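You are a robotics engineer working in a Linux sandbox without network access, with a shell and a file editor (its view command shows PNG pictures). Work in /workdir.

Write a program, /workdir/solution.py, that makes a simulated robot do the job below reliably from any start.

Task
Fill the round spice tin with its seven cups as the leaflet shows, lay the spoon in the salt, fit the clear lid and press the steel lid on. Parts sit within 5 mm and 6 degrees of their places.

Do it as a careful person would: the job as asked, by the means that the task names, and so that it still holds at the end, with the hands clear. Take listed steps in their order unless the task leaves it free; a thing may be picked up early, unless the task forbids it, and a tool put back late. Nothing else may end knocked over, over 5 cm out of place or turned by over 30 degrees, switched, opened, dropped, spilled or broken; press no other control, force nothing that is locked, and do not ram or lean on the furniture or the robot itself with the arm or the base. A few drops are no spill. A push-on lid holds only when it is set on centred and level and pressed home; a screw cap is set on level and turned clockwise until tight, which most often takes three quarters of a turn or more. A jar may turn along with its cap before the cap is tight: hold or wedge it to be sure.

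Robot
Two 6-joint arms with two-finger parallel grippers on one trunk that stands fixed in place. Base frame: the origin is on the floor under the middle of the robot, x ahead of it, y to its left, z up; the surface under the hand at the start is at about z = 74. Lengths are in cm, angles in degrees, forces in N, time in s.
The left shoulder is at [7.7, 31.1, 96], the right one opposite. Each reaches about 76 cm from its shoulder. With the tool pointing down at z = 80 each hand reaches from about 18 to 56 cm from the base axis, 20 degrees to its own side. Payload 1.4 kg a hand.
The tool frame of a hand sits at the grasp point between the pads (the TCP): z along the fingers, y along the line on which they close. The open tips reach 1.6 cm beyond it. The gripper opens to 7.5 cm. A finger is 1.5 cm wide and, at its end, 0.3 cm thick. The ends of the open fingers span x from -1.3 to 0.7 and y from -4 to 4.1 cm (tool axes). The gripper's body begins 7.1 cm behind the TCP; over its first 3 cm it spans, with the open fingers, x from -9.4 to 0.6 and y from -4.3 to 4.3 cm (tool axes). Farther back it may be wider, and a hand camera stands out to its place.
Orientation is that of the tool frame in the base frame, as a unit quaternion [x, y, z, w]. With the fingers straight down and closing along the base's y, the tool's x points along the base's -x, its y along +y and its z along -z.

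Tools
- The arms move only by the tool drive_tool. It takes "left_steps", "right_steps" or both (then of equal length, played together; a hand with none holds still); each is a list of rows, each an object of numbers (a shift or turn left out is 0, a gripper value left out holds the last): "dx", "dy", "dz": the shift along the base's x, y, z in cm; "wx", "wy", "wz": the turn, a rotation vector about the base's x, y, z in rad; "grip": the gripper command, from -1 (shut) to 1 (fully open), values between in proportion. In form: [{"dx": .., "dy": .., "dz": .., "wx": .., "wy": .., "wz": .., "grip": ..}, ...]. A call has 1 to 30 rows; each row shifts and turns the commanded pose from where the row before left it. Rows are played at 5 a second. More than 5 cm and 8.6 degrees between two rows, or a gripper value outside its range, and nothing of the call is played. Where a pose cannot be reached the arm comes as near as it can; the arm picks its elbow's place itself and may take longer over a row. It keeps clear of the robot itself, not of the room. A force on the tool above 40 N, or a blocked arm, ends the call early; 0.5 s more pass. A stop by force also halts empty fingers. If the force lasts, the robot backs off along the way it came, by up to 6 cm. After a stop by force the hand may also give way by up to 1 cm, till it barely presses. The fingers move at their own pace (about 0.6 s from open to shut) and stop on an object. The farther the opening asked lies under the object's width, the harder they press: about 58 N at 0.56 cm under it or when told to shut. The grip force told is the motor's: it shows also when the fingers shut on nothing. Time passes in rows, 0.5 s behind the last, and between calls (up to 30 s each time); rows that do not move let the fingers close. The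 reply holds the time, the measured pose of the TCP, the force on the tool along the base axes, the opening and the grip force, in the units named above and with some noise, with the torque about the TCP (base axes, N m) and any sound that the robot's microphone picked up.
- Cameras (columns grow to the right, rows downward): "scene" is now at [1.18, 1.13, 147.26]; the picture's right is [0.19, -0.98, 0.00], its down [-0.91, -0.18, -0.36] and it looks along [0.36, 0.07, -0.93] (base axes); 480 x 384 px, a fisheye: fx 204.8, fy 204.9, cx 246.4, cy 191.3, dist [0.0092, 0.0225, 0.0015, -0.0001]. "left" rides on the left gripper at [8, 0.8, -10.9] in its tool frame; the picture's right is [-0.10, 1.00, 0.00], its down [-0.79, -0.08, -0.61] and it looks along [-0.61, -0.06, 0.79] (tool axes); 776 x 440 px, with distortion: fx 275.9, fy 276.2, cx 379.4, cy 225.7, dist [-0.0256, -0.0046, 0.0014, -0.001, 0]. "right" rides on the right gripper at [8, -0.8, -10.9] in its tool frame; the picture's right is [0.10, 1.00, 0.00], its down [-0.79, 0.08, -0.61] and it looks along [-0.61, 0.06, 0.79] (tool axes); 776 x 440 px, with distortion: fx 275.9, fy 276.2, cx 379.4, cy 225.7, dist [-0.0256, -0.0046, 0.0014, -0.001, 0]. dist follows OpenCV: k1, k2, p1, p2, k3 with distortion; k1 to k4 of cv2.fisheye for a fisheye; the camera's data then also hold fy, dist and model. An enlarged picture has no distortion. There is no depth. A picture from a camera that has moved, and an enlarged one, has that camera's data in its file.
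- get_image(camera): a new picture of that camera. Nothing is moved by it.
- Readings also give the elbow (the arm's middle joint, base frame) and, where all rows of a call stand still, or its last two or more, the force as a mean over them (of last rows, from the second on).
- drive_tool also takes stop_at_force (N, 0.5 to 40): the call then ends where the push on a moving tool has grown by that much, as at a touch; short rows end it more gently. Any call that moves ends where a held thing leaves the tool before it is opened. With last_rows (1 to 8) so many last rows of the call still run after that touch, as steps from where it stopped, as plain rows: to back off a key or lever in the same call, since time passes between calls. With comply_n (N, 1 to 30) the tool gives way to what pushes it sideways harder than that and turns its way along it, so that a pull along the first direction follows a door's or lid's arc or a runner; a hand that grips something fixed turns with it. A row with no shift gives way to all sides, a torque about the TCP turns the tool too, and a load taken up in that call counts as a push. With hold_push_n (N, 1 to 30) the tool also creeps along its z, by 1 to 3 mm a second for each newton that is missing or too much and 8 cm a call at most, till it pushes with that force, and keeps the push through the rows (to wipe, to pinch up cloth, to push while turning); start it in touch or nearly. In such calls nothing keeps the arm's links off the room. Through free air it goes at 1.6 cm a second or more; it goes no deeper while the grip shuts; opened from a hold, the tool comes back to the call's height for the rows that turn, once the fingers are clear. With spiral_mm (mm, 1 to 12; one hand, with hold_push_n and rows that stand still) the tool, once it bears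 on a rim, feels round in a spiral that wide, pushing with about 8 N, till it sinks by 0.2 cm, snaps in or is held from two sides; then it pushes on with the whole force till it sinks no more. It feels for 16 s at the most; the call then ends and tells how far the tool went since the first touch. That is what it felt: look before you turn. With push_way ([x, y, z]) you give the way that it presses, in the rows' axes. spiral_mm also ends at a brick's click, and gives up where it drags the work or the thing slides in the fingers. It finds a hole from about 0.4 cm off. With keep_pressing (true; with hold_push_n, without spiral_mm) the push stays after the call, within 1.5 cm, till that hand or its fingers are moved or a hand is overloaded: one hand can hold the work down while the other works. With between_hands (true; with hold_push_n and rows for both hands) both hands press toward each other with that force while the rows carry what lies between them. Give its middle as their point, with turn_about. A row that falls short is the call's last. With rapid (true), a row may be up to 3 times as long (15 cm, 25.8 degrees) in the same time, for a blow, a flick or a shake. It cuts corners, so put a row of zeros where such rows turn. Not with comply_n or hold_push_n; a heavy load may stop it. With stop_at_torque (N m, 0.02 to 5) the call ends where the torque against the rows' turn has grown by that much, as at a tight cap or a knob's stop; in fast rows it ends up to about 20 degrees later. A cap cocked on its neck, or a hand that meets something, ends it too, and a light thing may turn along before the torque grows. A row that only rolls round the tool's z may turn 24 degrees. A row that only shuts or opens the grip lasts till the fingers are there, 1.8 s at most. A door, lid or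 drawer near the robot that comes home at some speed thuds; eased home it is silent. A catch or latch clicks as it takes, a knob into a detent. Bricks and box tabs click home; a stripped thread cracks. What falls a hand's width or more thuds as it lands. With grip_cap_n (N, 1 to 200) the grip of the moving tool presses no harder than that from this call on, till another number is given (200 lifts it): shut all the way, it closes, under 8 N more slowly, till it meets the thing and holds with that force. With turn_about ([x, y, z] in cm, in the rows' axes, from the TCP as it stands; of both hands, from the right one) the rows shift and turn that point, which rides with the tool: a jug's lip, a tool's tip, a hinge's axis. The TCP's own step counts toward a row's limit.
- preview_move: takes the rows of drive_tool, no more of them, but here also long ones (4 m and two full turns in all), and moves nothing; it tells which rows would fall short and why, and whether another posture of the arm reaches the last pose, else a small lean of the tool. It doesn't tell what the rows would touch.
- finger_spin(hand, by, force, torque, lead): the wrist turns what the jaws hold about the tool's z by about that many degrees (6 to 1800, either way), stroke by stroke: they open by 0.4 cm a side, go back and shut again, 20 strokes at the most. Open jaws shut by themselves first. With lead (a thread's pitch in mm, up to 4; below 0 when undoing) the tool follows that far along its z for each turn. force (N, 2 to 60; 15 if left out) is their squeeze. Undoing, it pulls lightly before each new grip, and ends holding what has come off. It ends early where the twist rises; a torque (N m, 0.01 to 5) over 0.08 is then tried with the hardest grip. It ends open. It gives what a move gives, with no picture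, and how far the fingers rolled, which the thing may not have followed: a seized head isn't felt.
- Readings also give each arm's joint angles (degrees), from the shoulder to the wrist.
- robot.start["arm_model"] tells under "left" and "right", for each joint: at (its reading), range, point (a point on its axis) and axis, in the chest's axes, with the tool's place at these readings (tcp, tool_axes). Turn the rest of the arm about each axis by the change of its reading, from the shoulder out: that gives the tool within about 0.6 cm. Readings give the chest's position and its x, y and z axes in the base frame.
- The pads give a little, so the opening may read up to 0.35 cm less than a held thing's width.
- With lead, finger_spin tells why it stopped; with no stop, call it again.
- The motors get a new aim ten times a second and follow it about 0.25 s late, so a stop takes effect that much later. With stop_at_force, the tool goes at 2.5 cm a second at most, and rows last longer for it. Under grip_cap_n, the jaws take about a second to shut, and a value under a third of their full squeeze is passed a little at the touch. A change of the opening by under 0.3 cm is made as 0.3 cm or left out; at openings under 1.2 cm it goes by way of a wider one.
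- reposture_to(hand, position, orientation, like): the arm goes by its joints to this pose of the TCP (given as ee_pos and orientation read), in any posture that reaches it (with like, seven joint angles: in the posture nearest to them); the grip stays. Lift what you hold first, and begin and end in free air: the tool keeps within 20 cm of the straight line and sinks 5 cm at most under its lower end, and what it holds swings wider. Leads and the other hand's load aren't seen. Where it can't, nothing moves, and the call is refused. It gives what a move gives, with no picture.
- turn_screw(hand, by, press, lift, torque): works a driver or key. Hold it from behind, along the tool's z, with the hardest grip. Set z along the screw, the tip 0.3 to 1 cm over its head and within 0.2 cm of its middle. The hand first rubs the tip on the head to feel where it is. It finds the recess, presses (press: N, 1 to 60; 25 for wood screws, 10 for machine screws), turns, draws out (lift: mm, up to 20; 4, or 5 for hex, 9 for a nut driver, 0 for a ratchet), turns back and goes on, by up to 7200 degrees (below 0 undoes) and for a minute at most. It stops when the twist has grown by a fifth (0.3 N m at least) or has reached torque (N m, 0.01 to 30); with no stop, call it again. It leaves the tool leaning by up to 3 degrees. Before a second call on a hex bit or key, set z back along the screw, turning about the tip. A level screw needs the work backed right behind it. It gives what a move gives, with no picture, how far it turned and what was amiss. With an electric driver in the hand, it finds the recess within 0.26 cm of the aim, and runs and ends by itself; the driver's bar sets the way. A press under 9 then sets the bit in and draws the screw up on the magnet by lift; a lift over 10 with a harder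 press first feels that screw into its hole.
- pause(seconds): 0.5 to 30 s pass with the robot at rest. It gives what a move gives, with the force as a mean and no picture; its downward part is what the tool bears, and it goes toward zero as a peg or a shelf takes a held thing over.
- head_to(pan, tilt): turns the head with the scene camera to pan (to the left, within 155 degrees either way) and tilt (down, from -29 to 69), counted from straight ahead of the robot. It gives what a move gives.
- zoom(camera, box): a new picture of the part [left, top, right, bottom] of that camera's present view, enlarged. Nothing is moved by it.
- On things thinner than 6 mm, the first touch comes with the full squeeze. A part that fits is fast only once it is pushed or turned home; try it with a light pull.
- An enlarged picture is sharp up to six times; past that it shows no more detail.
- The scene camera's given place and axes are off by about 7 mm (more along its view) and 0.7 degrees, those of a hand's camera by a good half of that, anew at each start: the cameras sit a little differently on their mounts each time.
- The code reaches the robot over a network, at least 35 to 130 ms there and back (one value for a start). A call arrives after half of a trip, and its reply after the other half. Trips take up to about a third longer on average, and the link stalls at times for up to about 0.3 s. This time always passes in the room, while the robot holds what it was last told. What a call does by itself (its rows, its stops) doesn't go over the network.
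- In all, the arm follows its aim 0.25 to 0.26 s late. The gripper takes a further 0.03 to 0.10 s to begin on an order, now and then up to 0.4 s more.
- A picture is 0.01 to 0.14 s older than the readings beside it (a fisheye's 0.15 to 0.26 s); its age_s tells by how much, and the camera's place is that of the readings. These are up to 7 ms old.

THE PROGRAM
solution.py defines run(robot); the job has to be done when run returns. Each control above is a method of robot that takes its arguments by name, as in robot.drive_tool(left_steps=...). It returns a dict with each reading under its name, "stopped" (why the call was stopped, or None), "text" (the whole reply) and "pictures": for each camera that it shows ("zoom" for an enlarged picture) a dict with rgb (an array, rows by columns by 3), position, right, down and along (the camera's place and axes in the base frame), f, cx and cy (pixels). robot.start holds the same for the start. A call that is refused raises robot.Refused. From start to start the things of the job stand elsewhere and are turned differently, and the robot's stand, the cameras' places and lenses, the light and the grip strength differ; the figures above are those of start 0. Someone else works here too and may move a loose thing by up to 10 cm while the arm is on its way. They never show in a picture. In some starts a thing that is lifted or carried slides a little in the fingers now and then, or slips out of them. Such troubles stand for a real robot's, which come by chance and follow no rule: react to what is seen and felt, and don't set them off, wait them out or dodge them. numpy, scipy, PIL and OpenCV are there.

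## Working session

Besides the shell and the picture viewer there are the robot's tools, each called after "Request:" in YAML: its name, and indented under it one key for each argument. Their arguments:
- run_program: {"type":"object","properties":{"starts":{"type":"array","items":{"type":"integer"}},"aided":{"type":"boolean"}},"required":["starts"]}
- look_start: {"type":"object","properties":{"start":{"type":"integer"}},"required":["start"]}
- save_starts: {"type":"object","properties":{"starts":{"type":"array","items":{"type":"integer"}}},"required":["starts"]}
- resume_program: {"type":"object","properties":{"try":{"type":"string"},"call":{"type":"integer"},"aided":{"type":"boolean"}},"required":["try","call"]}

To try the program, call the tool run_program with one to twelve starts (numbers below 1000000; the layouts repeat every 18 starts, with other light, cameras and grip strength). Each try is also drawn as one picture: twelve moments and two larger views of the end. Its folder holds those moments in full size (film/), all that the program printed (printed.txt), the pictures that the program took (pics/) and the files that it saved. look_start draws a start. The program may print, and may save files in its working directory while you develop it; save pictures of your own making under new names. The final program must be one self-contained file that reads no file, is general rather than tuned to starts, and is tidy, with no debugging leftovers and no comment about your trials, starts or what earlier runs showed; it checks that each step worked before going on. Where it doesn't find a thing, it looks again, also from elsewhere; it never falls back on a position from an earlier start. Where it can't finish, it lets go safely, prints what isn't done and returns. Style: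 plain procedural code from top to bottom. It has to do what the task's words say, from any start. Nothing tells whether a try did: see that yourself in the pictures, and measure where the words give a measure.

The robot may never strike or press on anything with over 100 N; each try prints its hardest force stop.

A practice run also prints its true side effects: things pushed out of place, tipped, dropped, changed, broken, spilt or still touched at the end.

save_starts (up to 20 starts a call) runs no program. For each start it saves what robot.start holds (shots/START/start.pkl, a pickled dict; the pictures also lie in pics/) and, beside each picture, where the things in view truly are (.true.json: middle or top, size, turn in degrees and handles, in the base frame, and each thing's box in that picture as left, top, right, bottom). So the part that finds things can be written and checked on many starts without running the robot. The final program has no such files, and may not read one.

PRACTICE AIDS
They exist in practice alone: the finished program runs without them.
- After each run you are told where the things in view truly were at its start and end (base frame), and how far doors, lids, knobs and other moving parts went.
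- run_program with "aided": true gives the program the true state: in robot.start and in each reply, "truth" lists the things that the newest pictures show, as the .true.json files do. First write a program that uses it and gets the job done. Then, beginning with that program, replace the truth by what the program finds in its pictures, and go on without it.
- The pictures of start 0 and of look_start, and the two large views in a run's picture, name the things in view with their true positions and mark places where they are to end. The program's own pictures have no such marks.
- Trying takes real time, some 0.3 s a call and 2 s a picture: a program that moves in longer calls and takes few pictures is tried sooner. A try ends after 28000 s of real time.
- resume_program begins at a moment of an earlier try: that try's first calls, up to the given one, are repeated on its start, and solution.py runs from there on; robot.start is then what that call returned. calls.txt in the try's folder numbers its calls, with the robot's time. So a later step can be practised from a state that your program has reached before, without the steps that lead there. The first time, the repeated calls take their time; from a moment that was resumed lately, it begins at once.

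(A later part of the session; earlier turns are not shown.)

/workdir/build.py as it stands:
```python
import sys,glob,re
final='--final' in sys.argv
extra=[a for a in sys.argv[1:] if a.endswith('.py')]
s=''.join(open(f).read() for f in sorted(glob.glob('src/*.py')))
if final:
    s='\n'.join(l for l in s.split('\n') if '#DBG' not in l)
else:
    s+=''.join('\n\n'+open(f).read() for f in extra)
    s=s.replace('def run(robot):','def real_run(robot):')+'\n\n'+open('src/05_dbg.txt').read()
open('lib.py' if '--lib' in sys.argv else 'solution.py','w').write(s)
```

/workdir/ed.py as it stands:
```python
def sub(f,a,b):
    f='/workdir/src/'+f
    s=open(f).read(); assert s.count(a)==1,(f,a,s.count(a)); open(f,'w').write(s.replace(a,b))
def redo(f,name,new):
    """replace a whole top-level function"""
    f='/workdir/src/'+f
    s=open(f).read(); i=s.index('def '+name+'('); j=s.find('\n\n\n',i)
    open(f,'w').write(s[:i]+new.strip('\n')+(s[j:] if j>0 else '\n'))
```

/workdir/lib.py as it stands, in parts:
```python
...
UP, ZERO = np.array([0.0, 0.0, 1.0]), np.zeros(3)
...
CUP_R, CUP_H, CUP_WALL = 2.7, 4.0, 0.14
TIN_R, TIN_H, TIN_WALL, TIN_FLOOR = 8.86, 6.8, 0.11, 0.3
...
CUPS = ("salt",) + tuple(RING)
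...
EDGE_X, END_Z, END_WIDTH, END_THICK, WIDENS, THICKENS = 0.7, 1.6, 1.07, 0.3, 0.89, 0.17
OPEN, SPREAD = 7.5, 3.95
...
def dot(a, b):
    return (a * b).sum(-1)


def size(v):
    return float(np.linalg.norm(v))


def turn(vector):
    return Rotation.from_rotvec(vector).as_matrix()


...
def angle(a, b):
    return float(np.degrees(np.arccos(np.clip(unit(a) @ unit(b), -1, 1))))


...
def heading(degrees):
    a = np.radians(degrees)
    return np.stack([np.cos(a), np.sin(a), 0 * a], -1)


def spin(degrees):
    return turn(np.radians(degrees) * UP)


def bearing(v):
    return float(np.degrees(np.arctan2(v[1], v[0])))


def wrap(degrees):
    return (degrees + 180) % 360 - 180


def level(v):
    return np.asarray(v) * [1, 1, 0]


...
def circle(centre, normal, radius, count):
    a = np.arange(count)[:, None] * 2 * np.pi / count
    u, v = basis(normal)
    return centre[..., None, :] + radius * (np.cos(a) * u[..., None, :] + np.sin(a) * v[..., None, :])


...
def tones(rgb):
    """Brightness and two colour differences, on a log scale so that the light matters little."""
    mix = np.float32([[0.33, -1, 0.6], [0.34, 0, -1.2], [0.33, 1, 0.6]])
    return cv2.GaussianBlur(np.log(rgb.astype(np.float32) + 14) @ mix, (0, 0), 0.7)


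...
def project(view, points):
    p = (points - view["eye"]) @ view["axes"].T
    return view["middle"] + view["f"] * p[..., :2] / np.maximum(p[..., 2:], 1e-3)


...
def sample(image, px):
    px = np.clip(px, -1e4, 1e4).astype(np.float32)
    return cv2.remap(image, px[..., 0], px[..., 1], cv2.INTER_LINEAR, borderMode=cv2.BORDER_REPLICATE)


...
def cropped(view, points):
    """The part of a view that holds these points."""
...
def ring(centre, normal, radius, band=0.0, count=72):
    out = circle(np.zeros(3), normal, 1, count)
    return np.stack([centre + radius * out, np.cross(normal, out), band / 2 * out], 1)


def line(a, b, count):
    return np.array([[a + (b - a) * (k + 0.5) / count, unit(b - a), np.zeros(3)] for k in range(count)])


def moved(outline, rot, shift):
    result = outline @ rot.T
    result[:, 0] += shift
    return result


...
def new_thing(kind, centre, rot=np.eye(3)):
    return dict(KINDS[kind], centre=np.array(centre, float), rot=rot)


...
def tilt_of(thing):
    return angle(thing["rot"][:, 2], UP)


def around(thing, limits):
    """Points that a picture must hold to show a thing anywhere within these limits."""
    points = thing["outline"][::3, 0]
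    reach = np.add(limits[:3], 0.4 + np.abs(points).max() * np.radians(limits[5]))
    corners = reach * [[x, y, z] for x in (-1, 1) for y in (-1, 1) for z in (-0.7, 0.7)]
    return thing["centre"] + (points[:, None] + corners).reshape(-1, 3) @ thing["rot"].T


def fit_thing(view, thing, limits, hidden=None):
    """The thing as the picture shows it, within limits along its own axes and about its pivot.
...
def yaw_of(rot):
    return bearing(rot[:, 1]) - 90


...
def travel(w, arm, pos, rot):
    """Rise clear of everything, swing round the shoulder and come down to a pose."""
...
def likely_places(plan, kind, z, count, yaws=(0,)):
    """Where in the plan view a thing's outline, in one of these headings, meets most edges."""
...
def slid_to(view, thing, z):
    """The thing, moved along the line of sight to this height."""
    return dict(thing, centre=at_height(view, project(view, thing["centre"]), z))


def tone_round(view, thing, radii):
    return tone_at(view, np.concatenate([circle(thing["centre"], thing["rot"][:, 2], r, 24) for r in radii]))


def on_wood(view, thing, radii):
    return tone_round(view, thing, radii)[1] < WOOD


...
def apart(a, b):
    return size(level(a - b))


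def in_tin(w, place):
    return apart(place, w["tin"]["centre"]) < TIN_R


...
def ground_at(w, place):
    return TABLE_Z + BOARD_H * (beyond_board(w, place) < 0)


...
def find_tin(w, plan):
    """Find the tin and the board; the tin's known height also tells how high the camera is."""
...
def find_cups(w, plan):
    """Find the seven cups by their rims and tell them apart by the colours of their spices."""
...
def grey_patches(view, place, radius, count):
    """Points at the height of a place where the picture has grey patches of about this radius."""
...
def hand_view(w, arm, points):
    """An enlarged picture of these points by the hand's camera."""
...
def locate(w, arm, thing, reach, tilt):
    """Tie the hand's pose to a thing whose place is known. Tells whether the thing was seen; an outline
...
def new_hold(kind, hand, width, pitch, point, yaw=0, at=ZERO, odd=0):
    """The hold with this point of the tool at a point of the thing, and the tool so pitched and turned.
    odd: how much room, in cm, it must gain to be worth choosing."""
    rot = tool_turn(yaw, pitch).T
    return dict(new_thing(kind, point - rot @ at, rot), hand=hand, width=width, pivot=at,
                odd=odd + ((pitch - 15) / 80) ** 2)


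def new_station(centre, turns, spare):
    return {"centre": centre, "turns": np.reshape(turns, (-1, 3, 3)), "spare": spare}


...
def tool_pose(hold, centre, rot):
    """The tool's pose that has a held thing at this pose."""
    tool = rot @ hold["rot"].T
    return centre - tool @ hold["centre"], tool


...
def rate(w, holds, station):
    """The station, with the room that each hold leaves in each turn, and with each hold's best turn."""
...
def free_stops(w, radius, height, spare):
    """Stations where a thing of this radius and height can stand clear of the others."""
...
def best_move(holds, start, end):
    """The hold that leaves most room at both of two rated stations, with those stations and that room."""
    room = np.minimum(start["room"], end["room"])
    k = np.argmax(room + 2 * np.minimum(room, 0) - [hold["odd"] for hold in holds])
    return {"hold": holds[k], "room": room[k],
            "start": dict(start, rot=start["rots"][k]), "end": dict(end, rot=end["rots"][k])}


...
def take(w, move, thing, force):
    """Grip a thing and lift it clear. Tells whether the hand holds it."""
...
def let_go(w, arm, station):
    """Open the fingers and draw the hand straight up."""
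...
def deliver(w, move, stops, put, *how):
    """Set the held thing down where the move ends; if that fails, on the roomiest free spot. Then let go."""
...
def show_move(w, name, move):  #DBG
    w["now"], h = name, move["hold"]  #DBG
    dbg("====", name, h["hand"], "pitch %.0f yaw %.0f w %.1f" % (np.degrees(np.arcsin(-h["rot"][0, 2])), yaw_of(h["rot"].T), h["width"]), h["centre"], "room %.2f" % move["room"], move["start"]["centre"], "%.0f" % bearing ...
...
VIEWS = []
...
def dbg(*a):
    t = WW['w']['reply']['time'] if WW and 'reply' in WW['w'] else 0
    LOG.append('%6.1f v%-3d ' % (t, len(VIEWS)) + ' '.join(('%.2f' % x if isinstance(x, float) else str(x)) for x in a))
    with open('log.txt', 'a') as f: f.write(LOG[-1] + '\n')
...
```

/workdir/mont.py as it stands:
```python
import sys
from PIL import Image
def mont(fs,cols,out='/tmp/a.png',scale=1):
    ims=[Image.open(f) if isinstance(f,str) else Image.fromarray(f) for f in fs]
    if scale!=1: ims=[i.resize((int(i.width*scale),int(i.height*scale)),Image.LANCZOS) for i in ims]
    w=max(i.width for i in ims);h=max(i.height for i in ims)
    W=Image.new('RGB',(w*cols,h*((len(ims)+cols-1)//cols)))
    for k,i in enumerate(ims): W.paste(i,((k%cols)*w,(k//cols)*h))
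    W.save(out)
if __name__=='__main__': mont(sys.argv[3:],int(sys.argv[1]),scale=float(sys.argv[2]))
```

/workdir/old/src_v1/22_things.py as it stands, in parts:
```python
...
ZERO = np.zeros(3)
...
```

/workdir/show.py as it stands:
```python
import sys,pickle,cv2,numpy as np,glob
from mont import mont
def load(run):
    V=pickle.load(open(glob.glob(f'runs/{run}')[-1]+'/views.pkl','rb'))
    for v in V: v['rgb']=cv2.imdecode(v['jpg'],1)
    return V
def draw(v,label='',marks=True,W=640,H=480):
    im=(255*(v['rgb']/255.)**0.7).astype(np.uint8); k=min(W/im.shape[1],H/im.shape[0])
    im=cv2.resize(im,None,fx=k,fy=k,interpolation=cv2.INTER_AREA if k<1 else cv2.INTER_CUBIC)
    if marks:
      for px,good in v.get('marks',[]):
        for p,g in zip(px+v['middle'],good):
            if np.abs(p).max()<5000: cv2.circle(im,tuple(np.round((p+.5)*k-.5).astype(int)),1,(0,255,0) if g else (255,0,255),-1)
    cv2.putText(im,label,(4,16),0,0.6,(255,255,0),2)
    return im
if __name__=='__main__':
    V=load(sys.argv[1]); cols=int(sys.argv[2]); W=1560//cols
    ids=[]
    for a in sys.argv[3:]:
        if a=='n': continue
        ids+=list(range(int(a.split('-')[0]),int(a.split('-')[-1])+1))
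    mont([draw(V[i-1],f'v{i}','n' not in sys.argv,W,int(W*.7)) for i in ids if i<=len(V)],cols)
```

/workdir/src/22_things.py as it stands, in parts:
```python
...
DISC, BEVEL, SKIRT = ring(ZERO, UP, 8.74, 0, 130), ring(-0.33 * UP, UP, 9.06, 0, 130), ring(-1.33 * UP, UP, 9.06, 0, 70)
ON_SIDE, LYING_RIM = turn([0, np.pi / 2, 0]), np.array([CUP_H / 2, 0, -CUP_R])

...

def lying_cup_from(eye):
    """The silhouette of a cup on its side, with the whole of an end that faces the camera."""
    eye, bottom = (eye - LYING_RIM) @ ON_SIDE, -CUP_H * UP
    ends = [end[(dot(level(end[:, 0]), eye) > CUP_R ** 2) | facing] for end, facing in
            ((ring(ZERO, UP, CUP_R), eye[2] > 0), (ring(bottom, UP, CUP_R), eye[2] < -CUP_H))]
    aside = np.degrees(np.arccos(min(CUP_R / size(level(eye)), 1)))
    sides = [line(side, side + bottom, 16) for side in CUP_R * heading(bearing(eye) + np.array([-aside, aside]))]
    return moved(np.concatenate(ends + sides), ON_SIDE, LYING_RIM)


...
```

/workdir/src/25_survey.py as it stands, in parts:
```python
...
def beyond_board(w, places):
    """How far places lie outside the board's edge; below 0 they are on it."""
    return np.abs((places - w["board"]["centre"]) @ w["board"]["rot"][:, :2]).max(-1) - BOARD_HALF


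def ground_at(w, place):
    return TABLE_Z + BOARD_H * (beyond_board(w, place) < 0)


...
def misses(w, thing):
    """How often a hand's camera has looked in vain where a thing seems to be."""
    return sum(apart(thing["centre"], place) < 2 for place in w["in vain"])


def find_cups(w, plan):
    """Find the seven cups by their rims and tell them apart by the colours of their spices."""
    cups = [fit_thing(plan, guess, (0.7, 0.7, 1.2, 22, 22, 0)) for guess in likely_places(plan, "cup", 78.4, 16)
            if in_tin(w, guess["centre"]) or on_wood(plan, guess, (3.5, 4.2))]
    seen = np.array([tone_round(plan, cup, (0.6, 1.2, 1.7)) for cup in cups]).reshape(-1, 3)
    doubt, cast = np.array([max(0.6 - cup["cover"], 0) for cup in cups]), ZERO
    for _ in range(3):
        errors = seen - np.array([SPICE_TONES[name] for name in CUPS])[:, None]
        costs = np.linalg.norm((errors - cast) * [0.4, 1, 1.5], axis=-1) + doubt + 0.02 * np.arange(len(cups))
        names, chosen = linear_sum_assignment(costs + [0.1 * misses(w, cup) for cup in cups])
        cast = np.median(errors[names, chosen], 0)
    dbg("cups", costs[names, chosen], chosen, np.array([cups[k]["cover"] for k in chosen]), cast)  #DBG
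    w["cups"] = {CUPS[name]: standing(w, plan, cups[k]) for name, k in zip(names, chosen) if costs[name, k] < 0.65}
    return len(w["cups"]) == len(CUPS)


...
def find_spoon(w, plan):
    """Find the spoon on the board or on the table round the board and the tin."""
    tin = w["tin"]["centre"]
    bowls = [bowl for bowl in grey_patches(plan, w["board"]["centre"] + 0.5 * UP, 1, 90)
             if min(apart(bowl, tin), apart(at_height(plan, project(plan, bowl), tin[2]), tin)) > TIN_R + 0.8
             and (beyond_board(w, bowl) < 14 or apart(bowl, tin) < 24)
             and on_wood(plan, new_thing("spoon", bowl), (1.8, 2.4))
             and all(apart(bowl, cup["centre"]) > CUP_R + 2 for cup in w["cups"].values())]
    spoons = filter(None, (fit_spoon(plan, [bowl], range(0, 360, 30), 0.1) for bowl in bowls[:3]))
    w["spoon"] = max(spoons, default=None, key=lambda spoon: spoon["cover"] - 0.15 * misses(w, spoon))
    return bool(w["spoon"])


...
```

View /tmp/a.png

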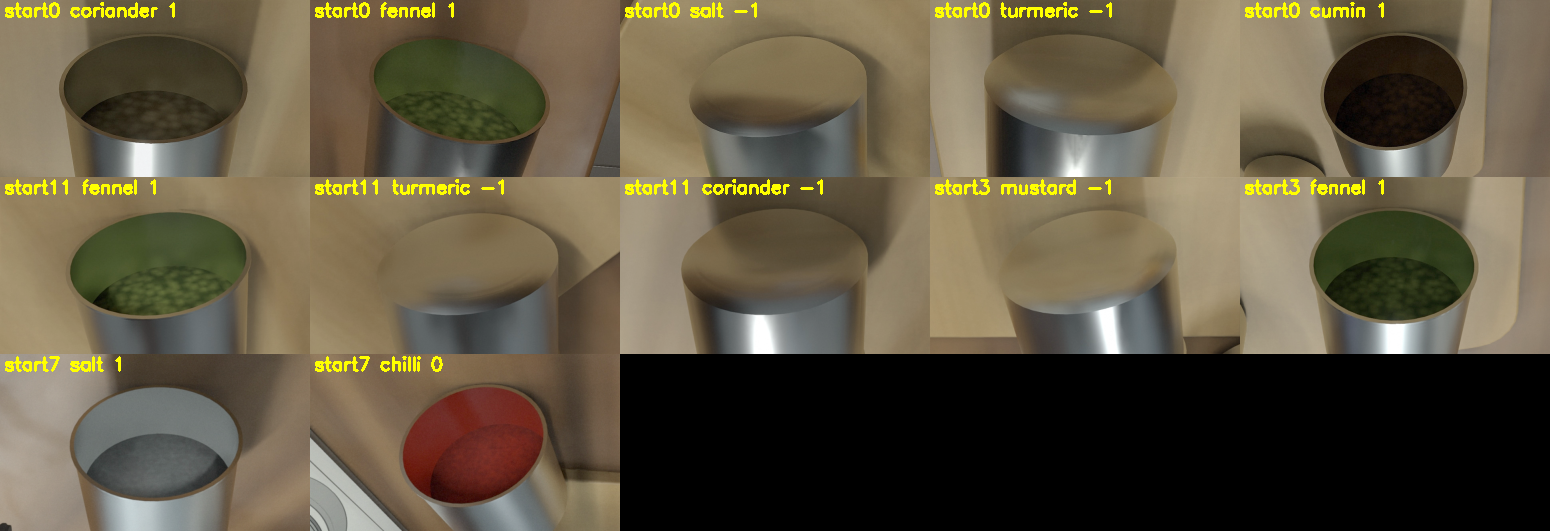

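```bash
cd /workdir && cat > t71.py <<'EOF'
import glob,sys
from show import *
import lib
from lib import *
def full(v):
    rgb=v['rgb']; return dict(v,tones=tones(rgb),edges=None,marks=[])
if __name__=='__main__':
  for d in sorted(sum([glob.glob(f'runs/{r}_start*') for r in sys.argv[1:]],[])):
    V=load(d[5:]); name=None
    for v in V:
        if 'lying' in v: name=v['lying'][2]
        if 'end' in v:
            view=full(v); end=new_thing('cup',*v['end'])
            f=fit_thing(view,end,(0.4,0.4,0.4,5,5,0))
            px=project(view,np.concatenate([circle(f['centre'],f['rot'][:,2],r,40) for r in (0.5,1,1.5,2,2.3)]))
            print(d[9:],name,'%.0f'%v['open'],'%.2f'%f['cover'],(f['centre']-end['centre'])@end['rot'],'%.1f'%angle(f['rot'][:,2],end['rot'][:,2]))
EOF
python3 t71.py 078
cat > t72.py <<'EOF'
from t71 import *
ims=[]
for d in sorted(sum([glob.glob(f'runs/{r}_start*') for r in sys.argv[1:]],[])):
    V=load(d[5:]); name=None
    for v in V:
        if 'lying' in v:
            T=v['lying'][0]; px=project(v,np.array(T['centre'])).astype(int)
            v2=cropped(full(v),np.array(T['centre'])+np.array([[-7,-7,0],[7,7,0]]))
            ims.append(draw(v2,'%s %s'%(d[9:],v['lying'][2]),False,220,220))
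mont(ims,7)
EOF
python3 t72.py 078
```

```text
start0 coriander 1 0.61 [-0.45  0.09  0.18] 0.6
start0 fennel 1 0.66 [-0.52  0.07  0.22] 0.6
start0 salt -1 0.37 [-0.25 -0.05  0.19] 0.6
start0 turmeric -1 0.36 [-0.29  0.06  0.17] 0.8
start0 cumin 1 0.70 [-0.49 -0.03  0.52] 0.5
start11 fennel 1 0.58 [-0.52 -0.12  0.29] 1.0
start11 turmeric -1 0.32 [-0.39 -0.06  0.28] 0.5
start11 coriander -1 0.38 [-0.08  0.    0.13] 2.1
start3 mustard -1 0.32 [-0.14 -0.02  0.16] 1.5
start3 fennel 1 0.61 [-0.37 -0.06  0.29] 1.4
start7 salt 1 0.69 [-0.42  0.04  0.35] 1.4
start7 chilli 0 0.66 [-0.4  -0.19  0.38] 1.6
```

View /tmp/a.png

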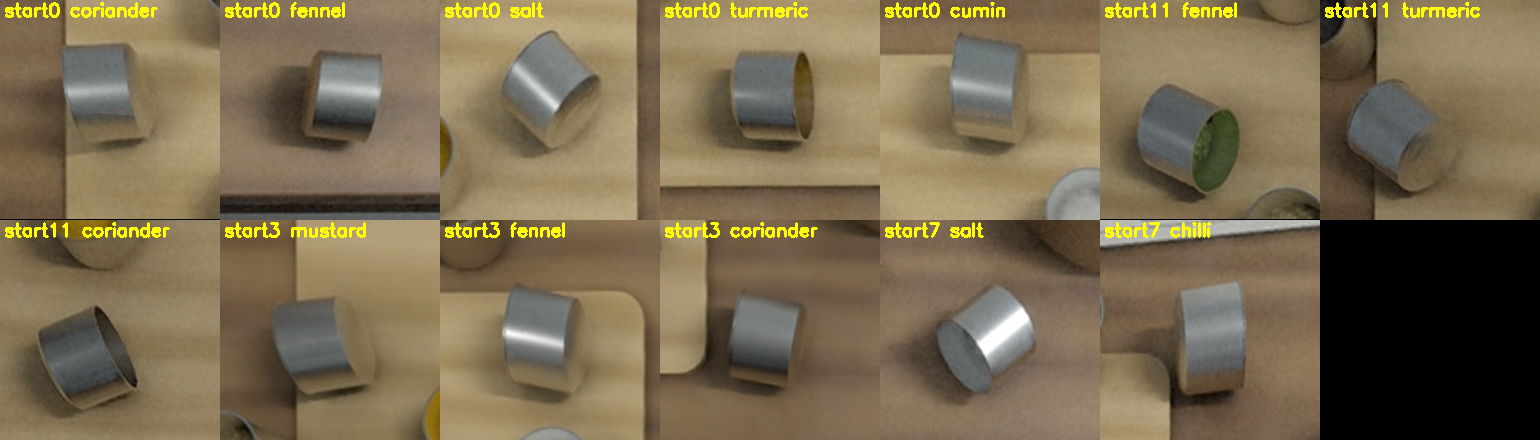

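```bash
cd /workdir && grep -hE "====|held|fix" runs/078_start0/log.txt | cut -c1-140 | sed -n 1,40p; python3 show.py 078_start0 4 8 10 11 12 13 23 38 40
```

```text
  15.5 v1   ==== coriander cup left pitch 40 yaw 0 w 5.4 [-0.13  0.    0.91] room 0.60 [50.38 27.52 78.8 ] -5 -> [45.19 27.59 78.5 ] 94 STOP
  37.5 v3      fix [ 0.25 -0.06 -0.42] [0.93 1.81 0.  ] cover 1.00
  42.9 v4      fix [-0.01 -0.16 -0.03] [-0.03  0.02 -0.  ] cover 1.00
  45.0 v5      fix [0.01 0.02 0.03] [-0.01  0.01 -0.  ] cover 1.00
  57.4 v6      held [-0.01 -0.01 -0.08] [-0.07  0.04 -0.  ] cover 1.00 5.25
  98.3 v8      fix [-0.38  0.42  0.99] [-1.89 -0.36  4.29] cover 0.83
  98.3 v9   ==== coriander cup left pitch 20 yaw -180 w 5.4 [-1.3  0.  -1.8] room 0.60 [44.73 26.19 80.2 ] 101 -> [40.58 25.66 78.9 ] -100 S
 100.6 v11     fix [ 0.03  0.04 -0.05] [-0.03 -0.01  0.06] cover 0.85
 106.1 v12     fix [ 0.17  0.02 -0.15] [0.01 0.   0.14] cover 0.77
 108.2 v13     fix [ 0.09 -0.19 -0.08] [-0.06 -0.01  0.27] cover 0.74
 111.3 v14     fix [-0.05 -0.03 -0.02] [ 0.02  0.   -0.55] cover 0.76
 123.7 v15     held [ 0.02 -0.05 -0.17] [ 0.    0.32 -0.39] cover 0.83 5.25
 156.6 v16  ==== fennel cup right pitch 40 yaw 0 w 5.4 [-0.13  0.    0.91] room 0.39 [49.71  7.28 78.8 ] 35 -> [ 27.45 -16.8   77.7 ] -97 ST
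 179.7 v18     fix [ 1.18 -1.19 -0.68] [-5.73 -2.93 -0.  ] cover 1.00
 185.0 v19     fix [-0.01  0.14 -0.12] [ 0.29 -0.18  0.  ] cover 1.00
 187.3 v20     fix [ 0.03 -0.04  0.01] [-0.04 -0.03 -0.  ] cover 0.99
 199.8 v21     held [-0.08 -0.   -0.14] [-0.65 -0.24  0.  ] cover 0.99 5.30
 247.2 v23     fix [ 0.82 -1.14  1.1 ] [-2.21  0.26  3.7 ] cover 0.82
 247.2 v24  ==== fennel cup right pitch 25 yaw -180 w 5.4 [-1.5   0.   -1.68] room 0.43 [ 25.77 -15.31  79.4 ] -97 -> [ 27.68 -10.87  78.1 ]
 250.3 v26     fix [-0.24 -0.08 -0.38] [-0.49  0.06 -0.96] cover 0.86
 255.9 v27     fix [-0.08  0.03 -0.22] [ 0.1  -0.01  0.09] cover 0.88
 258.0 v28     fix [-0.15  0.08 -0.05] [-0.09  0.01  0.07] cover 0.85
 261.1 v29     fix [ 0.06 -0.04 -0.01] [ 0.03 -0.   -0.11] cover 0.81
 273.6 v30     held [ 0.13  0.03 -0.11] [ 0.    0.07 -0.1 ] cover 0.89 5.20
 305.0 v31  ==== salt cup left pitch 50 yaw 0 w 5.4 [-0.94  0.    1.02] room 0.49 [27.78 22.59 78.8 ] -80 -> [41.89  8.16 78.5 ] 52 STOP
 324.9 v33     fix [ 0.35 -0.31 -0.24] [ 0.76  1.37 -0.  ] cover 1.00
 330.6 v34     fix [ 0.02 -0.05  0.04] [-0.07  0.07 -0.  ] cover 1.00
 345.2 v35     held [0.19 0.04 0.03] [ 0.25  2.87 -0.  ] cover 0.51 5.20
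 345.2 v36     held [-0.11  0.03  0.43] [-0.09  2.9  -0.  ] cover 0.56 5.20
 392.9 v38     fix [-0.06  0.26  0.86] [-0.13  0.13 -1.15] cover 0.70
 392.9 v39  ==== salt cup left pitch -15 yaw 0 w 5.4 [ 1.09  0.   -1.9 ] room 0.59 [42.53  7.36 80.2 ] 46 -> [40.67  6.66 78.9 ] -40 STOP
 396.3 v41     fix [ 0.46 -0.1   0.23] [-0.15  0.15 -1.63] cover 0.68
 401.9 v42     fix [-0.05  0.13 -0.3 ] [-1.18  1.16  1.02] cover 0.49
 404.2 v43     fix [ 0.03 -0.06 -0.12] [ 0.22 -0.22 -0.29] cover 0.53
 416.9 v44     held [-0.14 -0.02 -0.37] [0.   0.03 0.25] cover 0.60 5.28
 449.4 v45  ==== turmeric cup left pitch 50 yaw 0 w 5.4 [-0.24  0.    1.02] room 0.60 [38.41 16.06 78.8 ] 20 -> [31.08 14.16 78.5 ] -92 STOP
 471.4 v46     fix [ 0.17  0.69 -0.21] [ 2.18  0.87 -0.  ] cover 0.98
 476.8 v47     fix [ 0.06 -0.02 -0.04] [ 0.04 -0.06 -0.  ] cover 1.00
 479.1 v48     fix [-0.08 -0.1   0.01] [-0.    0.07 -0.  ] cover 1.00
 491.6 v49     held [ 0.16  0.01 -0.07] [ 0.21 -0.12 -0.  ] cover 0.75 5.28
```

View /tmp/a.png

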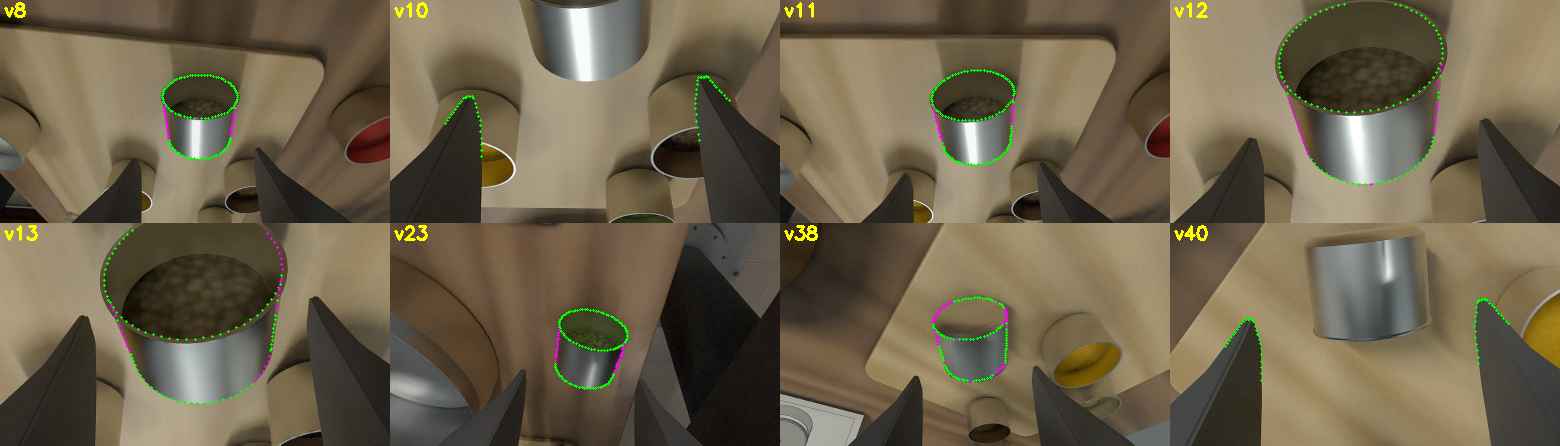

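```bash
cd /workdir && python3 - <<'EOF'
from ed import *
redo('22_things.py','lying_cup_from','''def lying_cup_from(eye):
    """The silhouette of a cup on its side, with the whole of an end that faces the camera."""
    eye, radius, half = eye @ ON_SIDE, CUP_R - CUP_WALL, CUP_H / 2 * UP
    ends = [ring(end, UP, radius) for end in (half, -half)]
    ends = [end[(dot(level(end[:, 0]), eye) > radius ** 2) | (eye[2] / end[0, 0, 2] > 1)] for end in ends]
    aside = np.degrees(np.arccos(min(radius / size(level(eye)), 1))) * np.array([-1, 1])
    sides = [line(side - half, side + half, 12) for side in radius * heading(bearing(eye) + aside)]
    return moved(np.concatenate(ends + sides), ON_SIDE, ZERO)
''')
sub('22_things.py','ON_SIDE, LYING_RIM = turn([0, np.pi / 2, 0]), np.array([CUP_H / 2, 0, -CUP_R])','ON_SIDE = turn([0, np.pi / 2, 0])')
EOF
cat > src/65_lying.py <<'EOF'


# ---------------------------------------------------------------- a cup that has fallen on its side
# Its centre is its very middle, and its x axis points out of its opening.

LYING_HOLDS = [new_hold("lying cup", hand, 2 * CUP_R, pitch, (END_Z - 1) * UP, yaw, np.array([0.4, 0, 0]))
               for hand in HANDS for yaw in (0, 180) for pitch in range(-35, 50, 5)]
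ROLLS = turn([[roll, 0, 0] for roll in (0, -0.25, 0.25, -0.5, 0.5)])
NEARLY_UPRIGHT = np.array([spin(yaw) @ turn([0, -1.13, 0]) for yaw in range(-180, 180, 10)])


def find_lying_cup(w, plan, standing):
    """A cup that lies on the table or the board, by its outline and its grey side; or None."""
    tops = [top for top in grey_patches(plan, w["board"]["centre"] + 4.2 * UP, 2.2, 40)
            if apart(top, w["tin"]["centre"]) > TIN_R + 1.5 and on_wood(plan, new_thing("cup", top), (4.5, 5.5))
            and all(apart(top, cup["centre"]) > CUP_R + 1.5 for cup in standing)]
    tops = [top for top in tops if "near" not in w or apart(top, w["near"]) < 6]  #DBG
    cups = [fit_thing(plan, new_thing("lying cup", top - 1.8 * UP, spin(yaw)), (1.2, 1.2, 0.2, 0, 0, 18))
            for top in tops[:5] for yaw in range(0, 180, 30)]
    for cup in cups:
        side = np.array([[[x, y, CUP_R - 0.3] for y in (-1, 0, 1) for x in np.linspace(-1.6, 1.6, 5)]])
        grey = sample(plan["tones"], project(plan, cup["centre"] + side @ cup["rot"].T))[..., 1]
        cup["raw"] = cup["cover"]  #DBG
        cup["cover"] = 0.7 * cup["cover"] + 0.3 * np.clip((grey - tone_round(plan, cup, (5, 6))[1]) / 0.3, 0, 1).mean()
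    cup = max(cups, default=None, key=lambda cup: cup["cover"])
    w["dbg cups"] = cups  #DBG
    dbg("lying?", len(tops), *([cup["cover"], cup["centre"], bearing(cup["rot"][:, 0])] if cup else []))  #DBG
    return slid_to(plan, cup, ground_at(w, cup["centre"]) + CUP_R) if cup and cup["cover"] > 0.6 else None
EOF
python3 build.py --lib
cat > t73.py <<'EOF'
from t71 import *
lib.dbg=lambda *a:None
def wd(v):
    plan=full(v)
    w={'cups':{},'spoon':None,'failed':[],'in vain':[],'slides':dict.fromkeys(CUPS,0),'head_error':ZERO}
    assert find_tin(w,plan)
    return w,plan
def job(a):
    d,v=a
    T,cheat,name=v['lying']; w,plan=wd(v); find_cups(w,plan)
    st=[c for c in w['cups'].values() if apart(c['centre'],np.array(T['centre']))>4.5]
    c=find_lying_cup(w,plan,st); cups=w['dbg cups']
    b=max(cups,key=lambda c:c['cover'])
    oy=max([k['cover'] for k in cups if apart(k['centre'],b['centre'])<3 and abs(k['rot'][:,0]@b['rot'][:,0])<0.9],default=0)
    op=max([k['cover'] for k in cups if apart(k['centre'],b['centre'])>3],default=0)
    return '%s %s cover %.2f raw %.2f other yaw %.2f other place %.2f'%(d[5:],name,b['cover'],b['raw'],oy,op), np.round(b['centre']-T['centre'],1), round(wrap(2*(bearing(b['rot'][:,0])-bearing(cheat)))/2)
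if __name__=='__main__':
    from multiprocessing import Pool
    J=[(d,v) for d in sorted(sum([glob.glob(f'runs/{r}_start*') for r in sys.argv[1:]],[])) for v in load(d[5:]) if 'lying' in v]
    for r in Pool(4).map(job,J): print(*r)
EOF
nproc; python3 t73.py 078
```

```text
2
078_start0 coriander cover 0.72 raw 0.60 other yaw 0.60 other place 0.66 [ 0.7 -0.2 -0.3] -4
078_start0 fennel cover 0.86 raw 0.80 other yaw 0.70 other place 0.66 [ 0.5 -0.1  0.7] 1
078_start0 salt cover 0.81 raw 0.73 other yaw 0.65 other place 0.65 [ 0.8 -0.1 -0.4] -5
078_start0 turmeric cover 0.77 raw 0.68 other yaw 0.74 other place 0.66 [ 0.6 -0.2 -0.4] -5
078_start0 cumin cover 0.81 raw 0.73 other yaw 0.66 other place 0.67 [ 0.9 -0.  -0.5] -1
078_start11 fennel cover 0.84 raw 0.78 other yaw 0.71 other place 0.66 [-1.6  1.6 -0.2] -2
078_start11 turmeric cover 0.83 raw 0.75 other yaw 0.71 other place 0.64 [-1.6  1.9 -0.3] -1
078_start11 coriander cover 0.84 raw 0.77 other yaw 0.64 other place 0.63 [-1.6  1.6 -0.2] 0
078_start3 mustard cover 0.76 raw 0.65 other yaw 0.67 other place 0.63 [-0.9  0.4 -0.3] 2
078_start3 fennel cover 0.70 raw 0.57 other yaw 0.64 other place 0.65 [-0.6  0.4 -0.2] 3
078_start3 coriander cover 0.71 raw 0.58 other yaw 0.66 other place 0.63 [-0.9  0.1  0.3] 4
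078_start7 salt cover 0.82 raw 0.75 other yaw 0.68 other place 0.67 [-0.4  0.3  0.3] -3
078_start7 chilli cover 0.78 raw 0.69 other yaw 0.64 other place 0.73 [-1.4  0.1  0.4] 83
```

```bash
cd /workdir && cat > t74.py <<'EOF'
from t73 import *
ims=[]
for d in sorted(glob.glob('runs/078_start*')):
    v=[v for v in load(d[5:]) if 'lying' in v][-1]
    T,cheat,name=v['lying']; w,plan=wd(v); find_cups(w,plan)
    st=[c for c in w['cups'].values() if apart(c['centre'],np.array(T['centre']))>4.5]
    plan['marks']=[]
    c=find_lying_cup(w,plan,st); cups=w['dbg cups']
    im=(255*(plan['rgb']/255.)**0.7).astype(np.uint8)
    for k in range(0,len(cups),6):
        b=max(cups[k:k+6],key=lambda c:c['cover']); p=project(plan,b['centre']).astype(int)
        cv2.circle(im,tuple(p),45,(255,0,0),2); cv2.putText(im,'%d %.2f'%(k//6,b['cover']),tuple(p+[-40,80]),0,1.1,(255,255,0),3)
    ims.append(cv2.resize(im,None,fx=.48,fy=.48,interpolation=cv2.INTER_AREA))
mont(ims,2)
EOF
python3 t74.py
```

```text
(no output)
```

View /tmp/a.png

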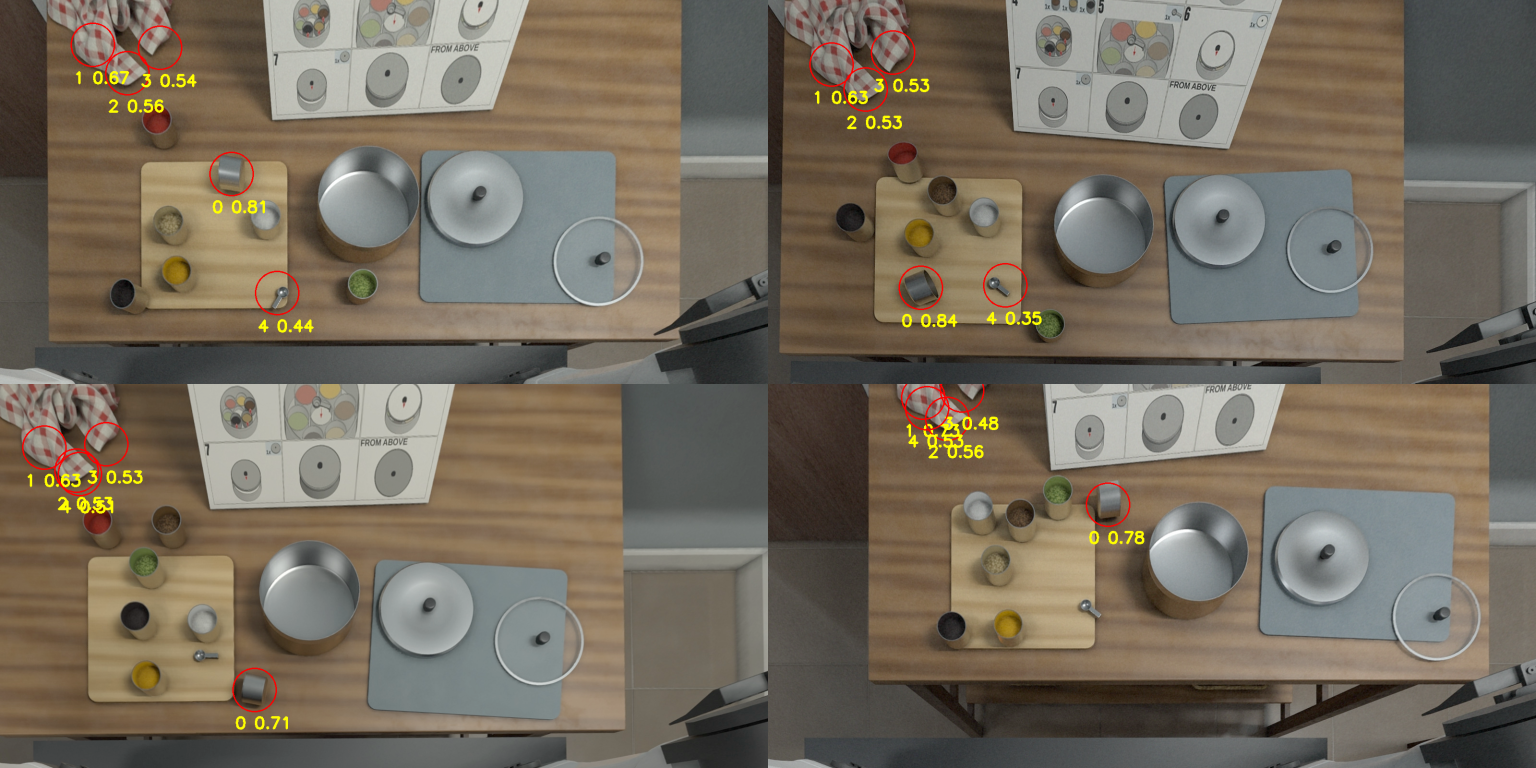

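```bash
cd /workdir && python3 - <<'EOF'
from ed import *
sub('25_survey.py','''def ground_at(w, place):''','''def near_work(w, place):
    """Whether a place is near enough to the board or the tin for a dropped thing to lie there."""
    return beyond_board(w, place) < 14 or apart(place, w["tin"]["centre"]) < 24


def ground_at(w, place):''')
sub('25_survey.py','''             and (beyond_board(w, bowl) < 14 or apart(bowl, tin) < 24)
             and on_wood(plan, new_thing("spoon", bowl), (1.8, 2.4))
''','''             and near_work(w, bowl) and on_wood(plan, new_thing("spoon", bowl), (1.8, 2.4))
''')
sub('25_survey.py','''    return len(w["cups"]) == len(CUPS)
''','''    w["sure"] = [CUPS[name] for name, k in zip(names, chosen) if costs[name, k] + 0.1 * misses(w, cups[k]) < 0.3]
    return len(w["cups"]) == len(CUPS)
''')
EOF
cat > src/65_lying.py <<'EOF'


# ---------------------------------------------------------------- a cup that has fallen on its side
# Its centre is its very middle, and its x axis points out of its opening.

LYING_HOLDS = [new_hold("lying cup", hand, 2 * CUP_R - CUP_WALL, pitch, (END_Z - 1) * UP, yaw, np.array([0.4, 0, 0]))
               for hand in HANDS for yaw in (0, 180) for pitch in range(-35, 50, 5)]
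ROLLS = turn([[roll, 0, 0] for roll in (0, -0.25, 0.25, -0.5, 0.5)])
NEARLY_UPRIGHT = np.array([spin(yaw) @ turn([0, -1.13, 0]) for yaw in range(-180, 180, 10)])


def fit_lying_cup(plan, top, yaw):
    """The lying cup near this point and heading, by its outline and by its grey side."""
    cup = fit_thing(plan, new_thing("lying cup", top - 1.8 * UP, spin(yaw)), (1.2, 1.2, 0.2, 0, 0, 18))
    side = np.array([[[x, y, CUP_R - 0.3] for y in (-1, 0, 1) for x in np.linspace(-1.6, 1.6, 5)]])
    grey = sample(plan["tones"], project(plan, cup["centre"] + side @ cup["rot"].T))[..., 1]
    greyer = np.clip((grey - tone_round(plan, cup, (5, 6))[1]) / 0.3, 0, 1).mean()
    return dict(cup, cover=0.7 * cup["cover"] + 0.3 * greyer)


def find_cups_any_way(w, plan):
    """Find the seven cups; where one is in doubt, also look for a cup that lies on the table or the board."""
    found, w["lying"] = find_cups(w, plan), None
    if len(w["sure"]) < len(CUPS):
        sure = {name: w["cups"][name] for name in w["sure"]}
        tops = [top for top in grey_patches(plan, w["board"]["centre"] + 4.2 * UP, 2.2, 40)
                if apart(top, w["tin"]["centre"]) > TIN_R + 1.5 and near_work(w, top)
                and on_wood(plan, new_thing("cup", top), (4.5, 5.5))
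                and all(apart(top, cup["centre"]) > CUP_R + 1.5 for cup in sure.values())]
        cups = [fit_lying_cup(plan, top, yaw) for top in tops[:2] for yaw in range(0, 180, 30)]
        cups = [slid_to(plan, cup, ground_at(w, cup["centre"]) + CUP_R) for cup in cups if cup["cover"] > 0.62]
        w["lying"] = max((cup for cup in cups if misses(w, cup) < 3), default=None, key=lambda cup: cup["cover"])
        dbg("lying?", len(tops), *([w["lying"]["cover"], w["lying"]["centre"], bearing(w["lying"]["rot"][:, 0])] if w["lying"] else []))  #DBG
    return found or bool(w["lying"])


def turned_round(cup):
    return dict(cup, rot=spin(180) @ cup["rot"])


def study_lying_cup(w, cup):
    """The cup headed the right way, as a hand's camera tells by the rim on one end; None if it isn't seen."""
    looks = [hold for hold in LYING_HOLDS if 0.1 < -hold["rot"][2, 0] < 0.55 and hold["rot"][1, 1] < 0]
    ways = [(rate(w, looks, new_station(way["centre"] + 5 * UP, way["rot"] @ ROLLS, 2)), way)
            for way in (cup, turned_round(cup))]
    station, cup = max(ways, key=lambda way: way[0]["room"].max())
    move = best_move(looks, station, station)
    arm, (pos, rot) = w[move["hold"]["hand"]], tool_pose(move["hold"], station["centre"], move["start"]["rot"])
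    dbg("study", arm["hand"], move["room"], yaw_of(rot), angle(rot[:, 2], -UP), bearing(rot[:, 2]))  #DBG
    if not (travel(w, arm, pos, rot) and locate(w, arm, cup, 3.5, 9)):
        w["in vain"].append(cup["centre"])
        return None
    end, limits = new_thing("cup", cup["centre"] + CUP_H / 2 * cup["rot"][:, 0], cup["rot"] @ ON_SIDE), (0.7, 0.7, 0.7, 5, 5, 0)
    rim = fit_thing(hand_view(w, arm, around(end, limits)), end, limits)
    VIEWS[-1]["end"], VIEWS[-1]["open"] = (end["centre"], end["rot"]), cup["rot"][:, 0] @ w.get("cheat", ZERO)  #DBG
    dbg("END VIEW", VIEWS[-1]["open"], rim["cover"])  #DBG
    return cup if rim["cover"] > 0.55 else turned_round(cup)


def stand_up(w, cup):
    """Take a lying cup across its middle and set it down so nearly upright that it settles on its bottom."""
    w["cups"] = {name: other for name, other in w["cups"].items() if apart(other["centre"], cup["centre"]) > 2 * CUP_R - 1}
    cup = study_lying_cup(w, cup)
    if not cup:
        return
    start = rate(w, LYING_HOLDS, new_station(cup["centre"], cup["rot"] @ ROLLS, OPEN - 2 * CUP_R))
    stops = free_stops(w, CUP_R + 1, 2.95, 2) or [start]
    stops = [rate(w, LYING_HOLDS, dict(stop, turns=NEARLY_UPRIGHT)) for stop in stops]
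    move = max((best_move(LYING_HOLDS, start, stop) for stop in stops),
               key=lambda move: move["room"] - apart(move["end"]["centre"], cup["centre"]) / 100)
    show_move(w, w.get("now"), move)  #DBG
    if take(w, move, cup, 20):
        deliver(w, move, stops, set_on_ground)
    else:
        let_go(w, w[move["hold"]["hand"]], start)
EOF
python3 build.py --lib
cat > t75.py <<'EOF'
from t73 import *
def job(a):
    d,v=a
    T,cheat,name=v['lying']; w,plan=wd(v); L=[]
    lib.dbg=lambda *a:L.append(a)
    find_cups_any_way(w,plan); b=w['lying']
    return d[5:],name,[l[1] for l in L if l[0]=='cups'][0],b and ('%.2f'%b['cover'],np.round(b['centre']-T['centre'],1), round(wrap(2*(bearing(b['rot'][:,0])-bearing(cheat)))/2))
if __name__=='__main__':
    from multiprocessing import Pool
    J=[(d,v) for d in sorted(sum([glob.glob(f'runs/{r}_start*') for r in sys.argv[1:]],[])) for v in load(d[5:]) if 'lying' in v]
    for r in Pool(2).map(job,J): print(*r)
EOF
python3 t75.py 078; grep -h " cups \[" runs/07[0-2]*/log.txt runs/06[6-9]*/log.txt | python3 -c "
import sys,re,numpy as np
m=[max(map(float,re.search(r'cups \[([^\]]*)\]',l).group(1).split())) for l in sys.stdin]
print(len(m),np.percentile(m,[50,90,95,99,100]),np.mean(np.array(m)>0.3))"
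```

```text
078_start0 coriander [0.15 0.13 0.06 0.08 0.02 0.51 0.09] ('0.72', array([ 0.6, -0.3,  0. ]), -4)
078_start0 fennel [0.15 1.03 0.03 0.11 0.03 0.13 0.11] ('0.86', array([ 0.7, -0.2,  0.1]), 1)
078_start0 salt [0.45 0.08 0.05 0.14 0.05 0.13 0.14] ('0.81', array([ 0.6, -0.1,  0. ]), -5)
078_start0 turmeric [0.13 0.05 0.04 1.53 0.06 0.65 0.14] ('0.77', array([ 0.4, -0.3,  0. ]), -5)
078_start0 cumin [0.1  0.04 0.08 0.1  0.76 0.12 0.11] ('0.81', array([ 0.6, -0.1,  0. ]), -1)
078_start11 fennel [0.06 1.03 0.11 0.24 0.   0.12 0.04] ('0.84', array([-1.8,  1.5,  0.1]), -2)
078_start11 turmeric [0.07 0.03 0.12 1.56 0.01 0.64 0.05] ('0.83', array([-1.7,  1.8,  0. ]), -1)
078_start11 coriander [0.09 0.02 0.15 0.1  0.01 0.67 0.05] ('0.84', array([-1.7,  1.6,  0. ]), 0)
078_start3 mustard [0.11 0.06 0.05 0.05 0.05 0.17 0.83] ('0.76', array([-1. ,  0.2,  0. ]), 2)
078_start3 fennel [0.11 0.6  0.04 0.08 0.04 0.5  0.07] ('0.70', array([-0.9,  0.3,  0.1]), 3)
078_start3 coriander [0.09 0.12 0.05 0.09 0.05 0.68 0.08] ('0.71', array([-0.8,  0.1,  0. ]), 4)
078_start7 salt [0.29 0.09 0.01 0.11 0.08 0.11 0.06] None
078_start7 chilli [0.13 0.08 1.63 0.08 0.06 0.1  0.03] ('0.78', array([-1.,  0.,  0.]), 83)
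366 [0.16   0.23   0.2675 0.3035 0.32  ] 0.01092896174863388
```

```bash
cd /workdir && cat > t76.py <<'EOF'
from t73 import *
def job(a):
    d,v=a
    T,cheat,name=v['lying']; w,plan=wd(v)
    cups = [fit_thing(plan, guess, (0.7, 0.7, 1.2, 22, 22, 0)) for guess in likely_places(plan, "cup", 78.4, 16)
            if in_tin(w, guess["centre"]) or on_wood(plan, guess, (3.5, 4.2))]
    return d[5:],name,[('%.2f'%c['cover'],'%.0f'%tilt_of(c)) for c in cups if apart(c['centre'],np.array(T['centre']))<5.5]
if __name__=='__main__':
    from multiprocessing import Pool
    J=[(d,v) for d in sorted(sum([glob.glob(f'runs/{r}_start*') for r in sys.argv[1:]],[])) for v in load(d[5:]) if 'lying' in v]
    for r in Pool(2).map(job,J): print(*r)
EOF
python3 t76.py 078; for d in runs/07[0-2]*/ runs/06[0-9]*/; do grep -h -m1 " cups \[" $d/log.txt 2>/dev/null; done | python3 -c "
import sys,re,numpy as np
m=np.array([list(map(float,re.findall(r'\[([^\]]*)\]',l)[2].split())) for l in sys.stdin if len(re.findall(r'\[([^\]]*)\]',l)[2].split())==7])
print(len(m)); print(np.percentile(m,[0,2,10,50],axis=0).round(2))"
```

```text
078_start0 coriander [('0.42', '7')]
078_start0 fennel []
078_start0 salt []
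078_start0 turmeric [('0.65', '11')]
078_start0 cumin []
078_start11 fennel [('0.62', '19')]
078_start11 turmeric []
078_start11 coriander [('0.59', '28')]
078_start3 mustard []
078_start3 fennel [('0.39', '9')]
078_start3 coriander []
078_start7 salt [('0.47', '14')]
078_start7 chilli []
56
[[0.58 0.74 0.54 0.6  0.72 0.66 0.57]
 [0.59 0.81 0.54 0.61 0.75 0.67 0.59]
 [0.63 0.86 0.56 0.63 0.8  0.72 0.65]
 [0.81 0.9  0.68 0.69 0.91 0.84 0.71]]
```

```bash
cd /workdir && cat > t77.py <<'EOF'
from t73 import *
def job(d):
    try: V=pickle.load(open(d+'views.pkl','rb'))
    except Exception: return None
    v=V[0]; v['rgb']=cv2.imdecode(v['jpg'],1)
    w,plan=wd(v); find_cups(w,plan)
    tops = [top for top in grey_patches(plan, w["board"]["centre"] + 4.2 * UP, 2.2, 40)
                if apart(top, w["tin"]["centre"]) > TIN_R + 1.5 and near_work(w, top)
                and on_wood(plan, new_thing("cup", top), (4.5, 5.5))]
    out=[]
    for top in tops[:3]:
        c=max(fit_lying_cup(plan, top, yaw)['cover'] for yaw in range(0, 180, 30))
        n=min(w['cups'],key=lambda n:apart(w['cups'][n]['centre'],top))
        out.append((n if apart(w['cups'][n]['centre'],top)<4.5 else 'other',c))
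    return out
if __name__=='__main__':
    from multiprocessing import Pool
    R=sum([r for r in Pool(2).map(job,sorted(glob.glob('runs/07[0-2]*/')+glob.glob('runs/06[7-9]*/'))) if r],[])
    for n in set(r[0] for r in R): 
        x=[r[1] for r in R if r[0]==n]; print(n,len(x),np.percentile(x,[0,50,90,100]))
EOF
time python3 t77.py
```

```text
multiprocessing.pool.RemoteTraceback: 
"""
Traceback (most recent call last):
  File "/workdir/t77.py", line 5, in job
    v=V[0]; v['rgb']=cv2.imdecode(v['jpg'],1)
      ~^^^
IndexError: list index out of range
"""

The above exception was the direct cause of the following exception:

Traceback (most recent call last):
  File "/workdir/t77.py", line 18, in <module>
    R=sum([r for r in Pool(2).map(job,sorted(glob.glob('runs/07[0-2]*/')+glob.glob('runs/06[7-9]*/'))) if r],[])
                      ~~~~~~~~~~~^^^^^^^^^^^^^^^^^^^^^^^^^^^^^^^^^^^^^^^^^^^^^^^^^^^^^^^^^^^^^^^^^^^^^
IndexError: list index out of range

real	0m45.805s
user	1m24.723s
sys	0m0.959s
```

```bash
cd /workdir && sed -i 's/    v=V\[0\]; v/    if not V or V[0]["f"]<500: return None\n    v=V[0]; v/' t77.py && sed -i 's/    w,plan=wd(v); find_cups(w,plan)/    try: w,plan=wd(v); assert find_cups(w,plan)\n    except Exception: return None/' t77.py && time python3 t77.py
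```

```text
other 26 [0.4  0.54 0.57 0.58]
mustard 25 [0.63 0.7  0.78 0.81]
salt 24 [0.63 0.67 0.7  0.74]
real	0m50.500s
user	1m31.512s
sys	0m1.088s
```

```bash
cd /workdir && grep -h " cups \[" runs/07[0-2]*/log.txt runs/06[0-9]*/log.txt runs/05[0-9]*/log.txt | python3 -c "
import sys,re,numpy as np
m=[list(map(float,re.search(r'cups \[([^\]]*)\]',l).group(1).split())) for l in sys.stdin]
m=np.array([x for x in m if len(x)==7]);print(len(m));print(np.percentile(m,[50,90,99,99.9,100],axis=0).round(2))"; grep -h "NOT SEEN" runs/078*/log.txt
```

```text
858
[[0.12 0.13 0.07 0.1  0.08 0.12 0.09]
 [0.17 0.16 0.12 0.18 0.14 0.17 0.16]
 [0.21 0.18 0.22 0.31 0.18 0.59 0.2 ]
 [0.28 0.19 0.24 1.54 0.23 0.72 0.22]
 [0.28 0.19 0.25 1.54 0.23 0.73 0.22]]
 413.6 v38  NOT SEEN 0.44 [ 1.56 -2.3  -3.15] 15.59
```

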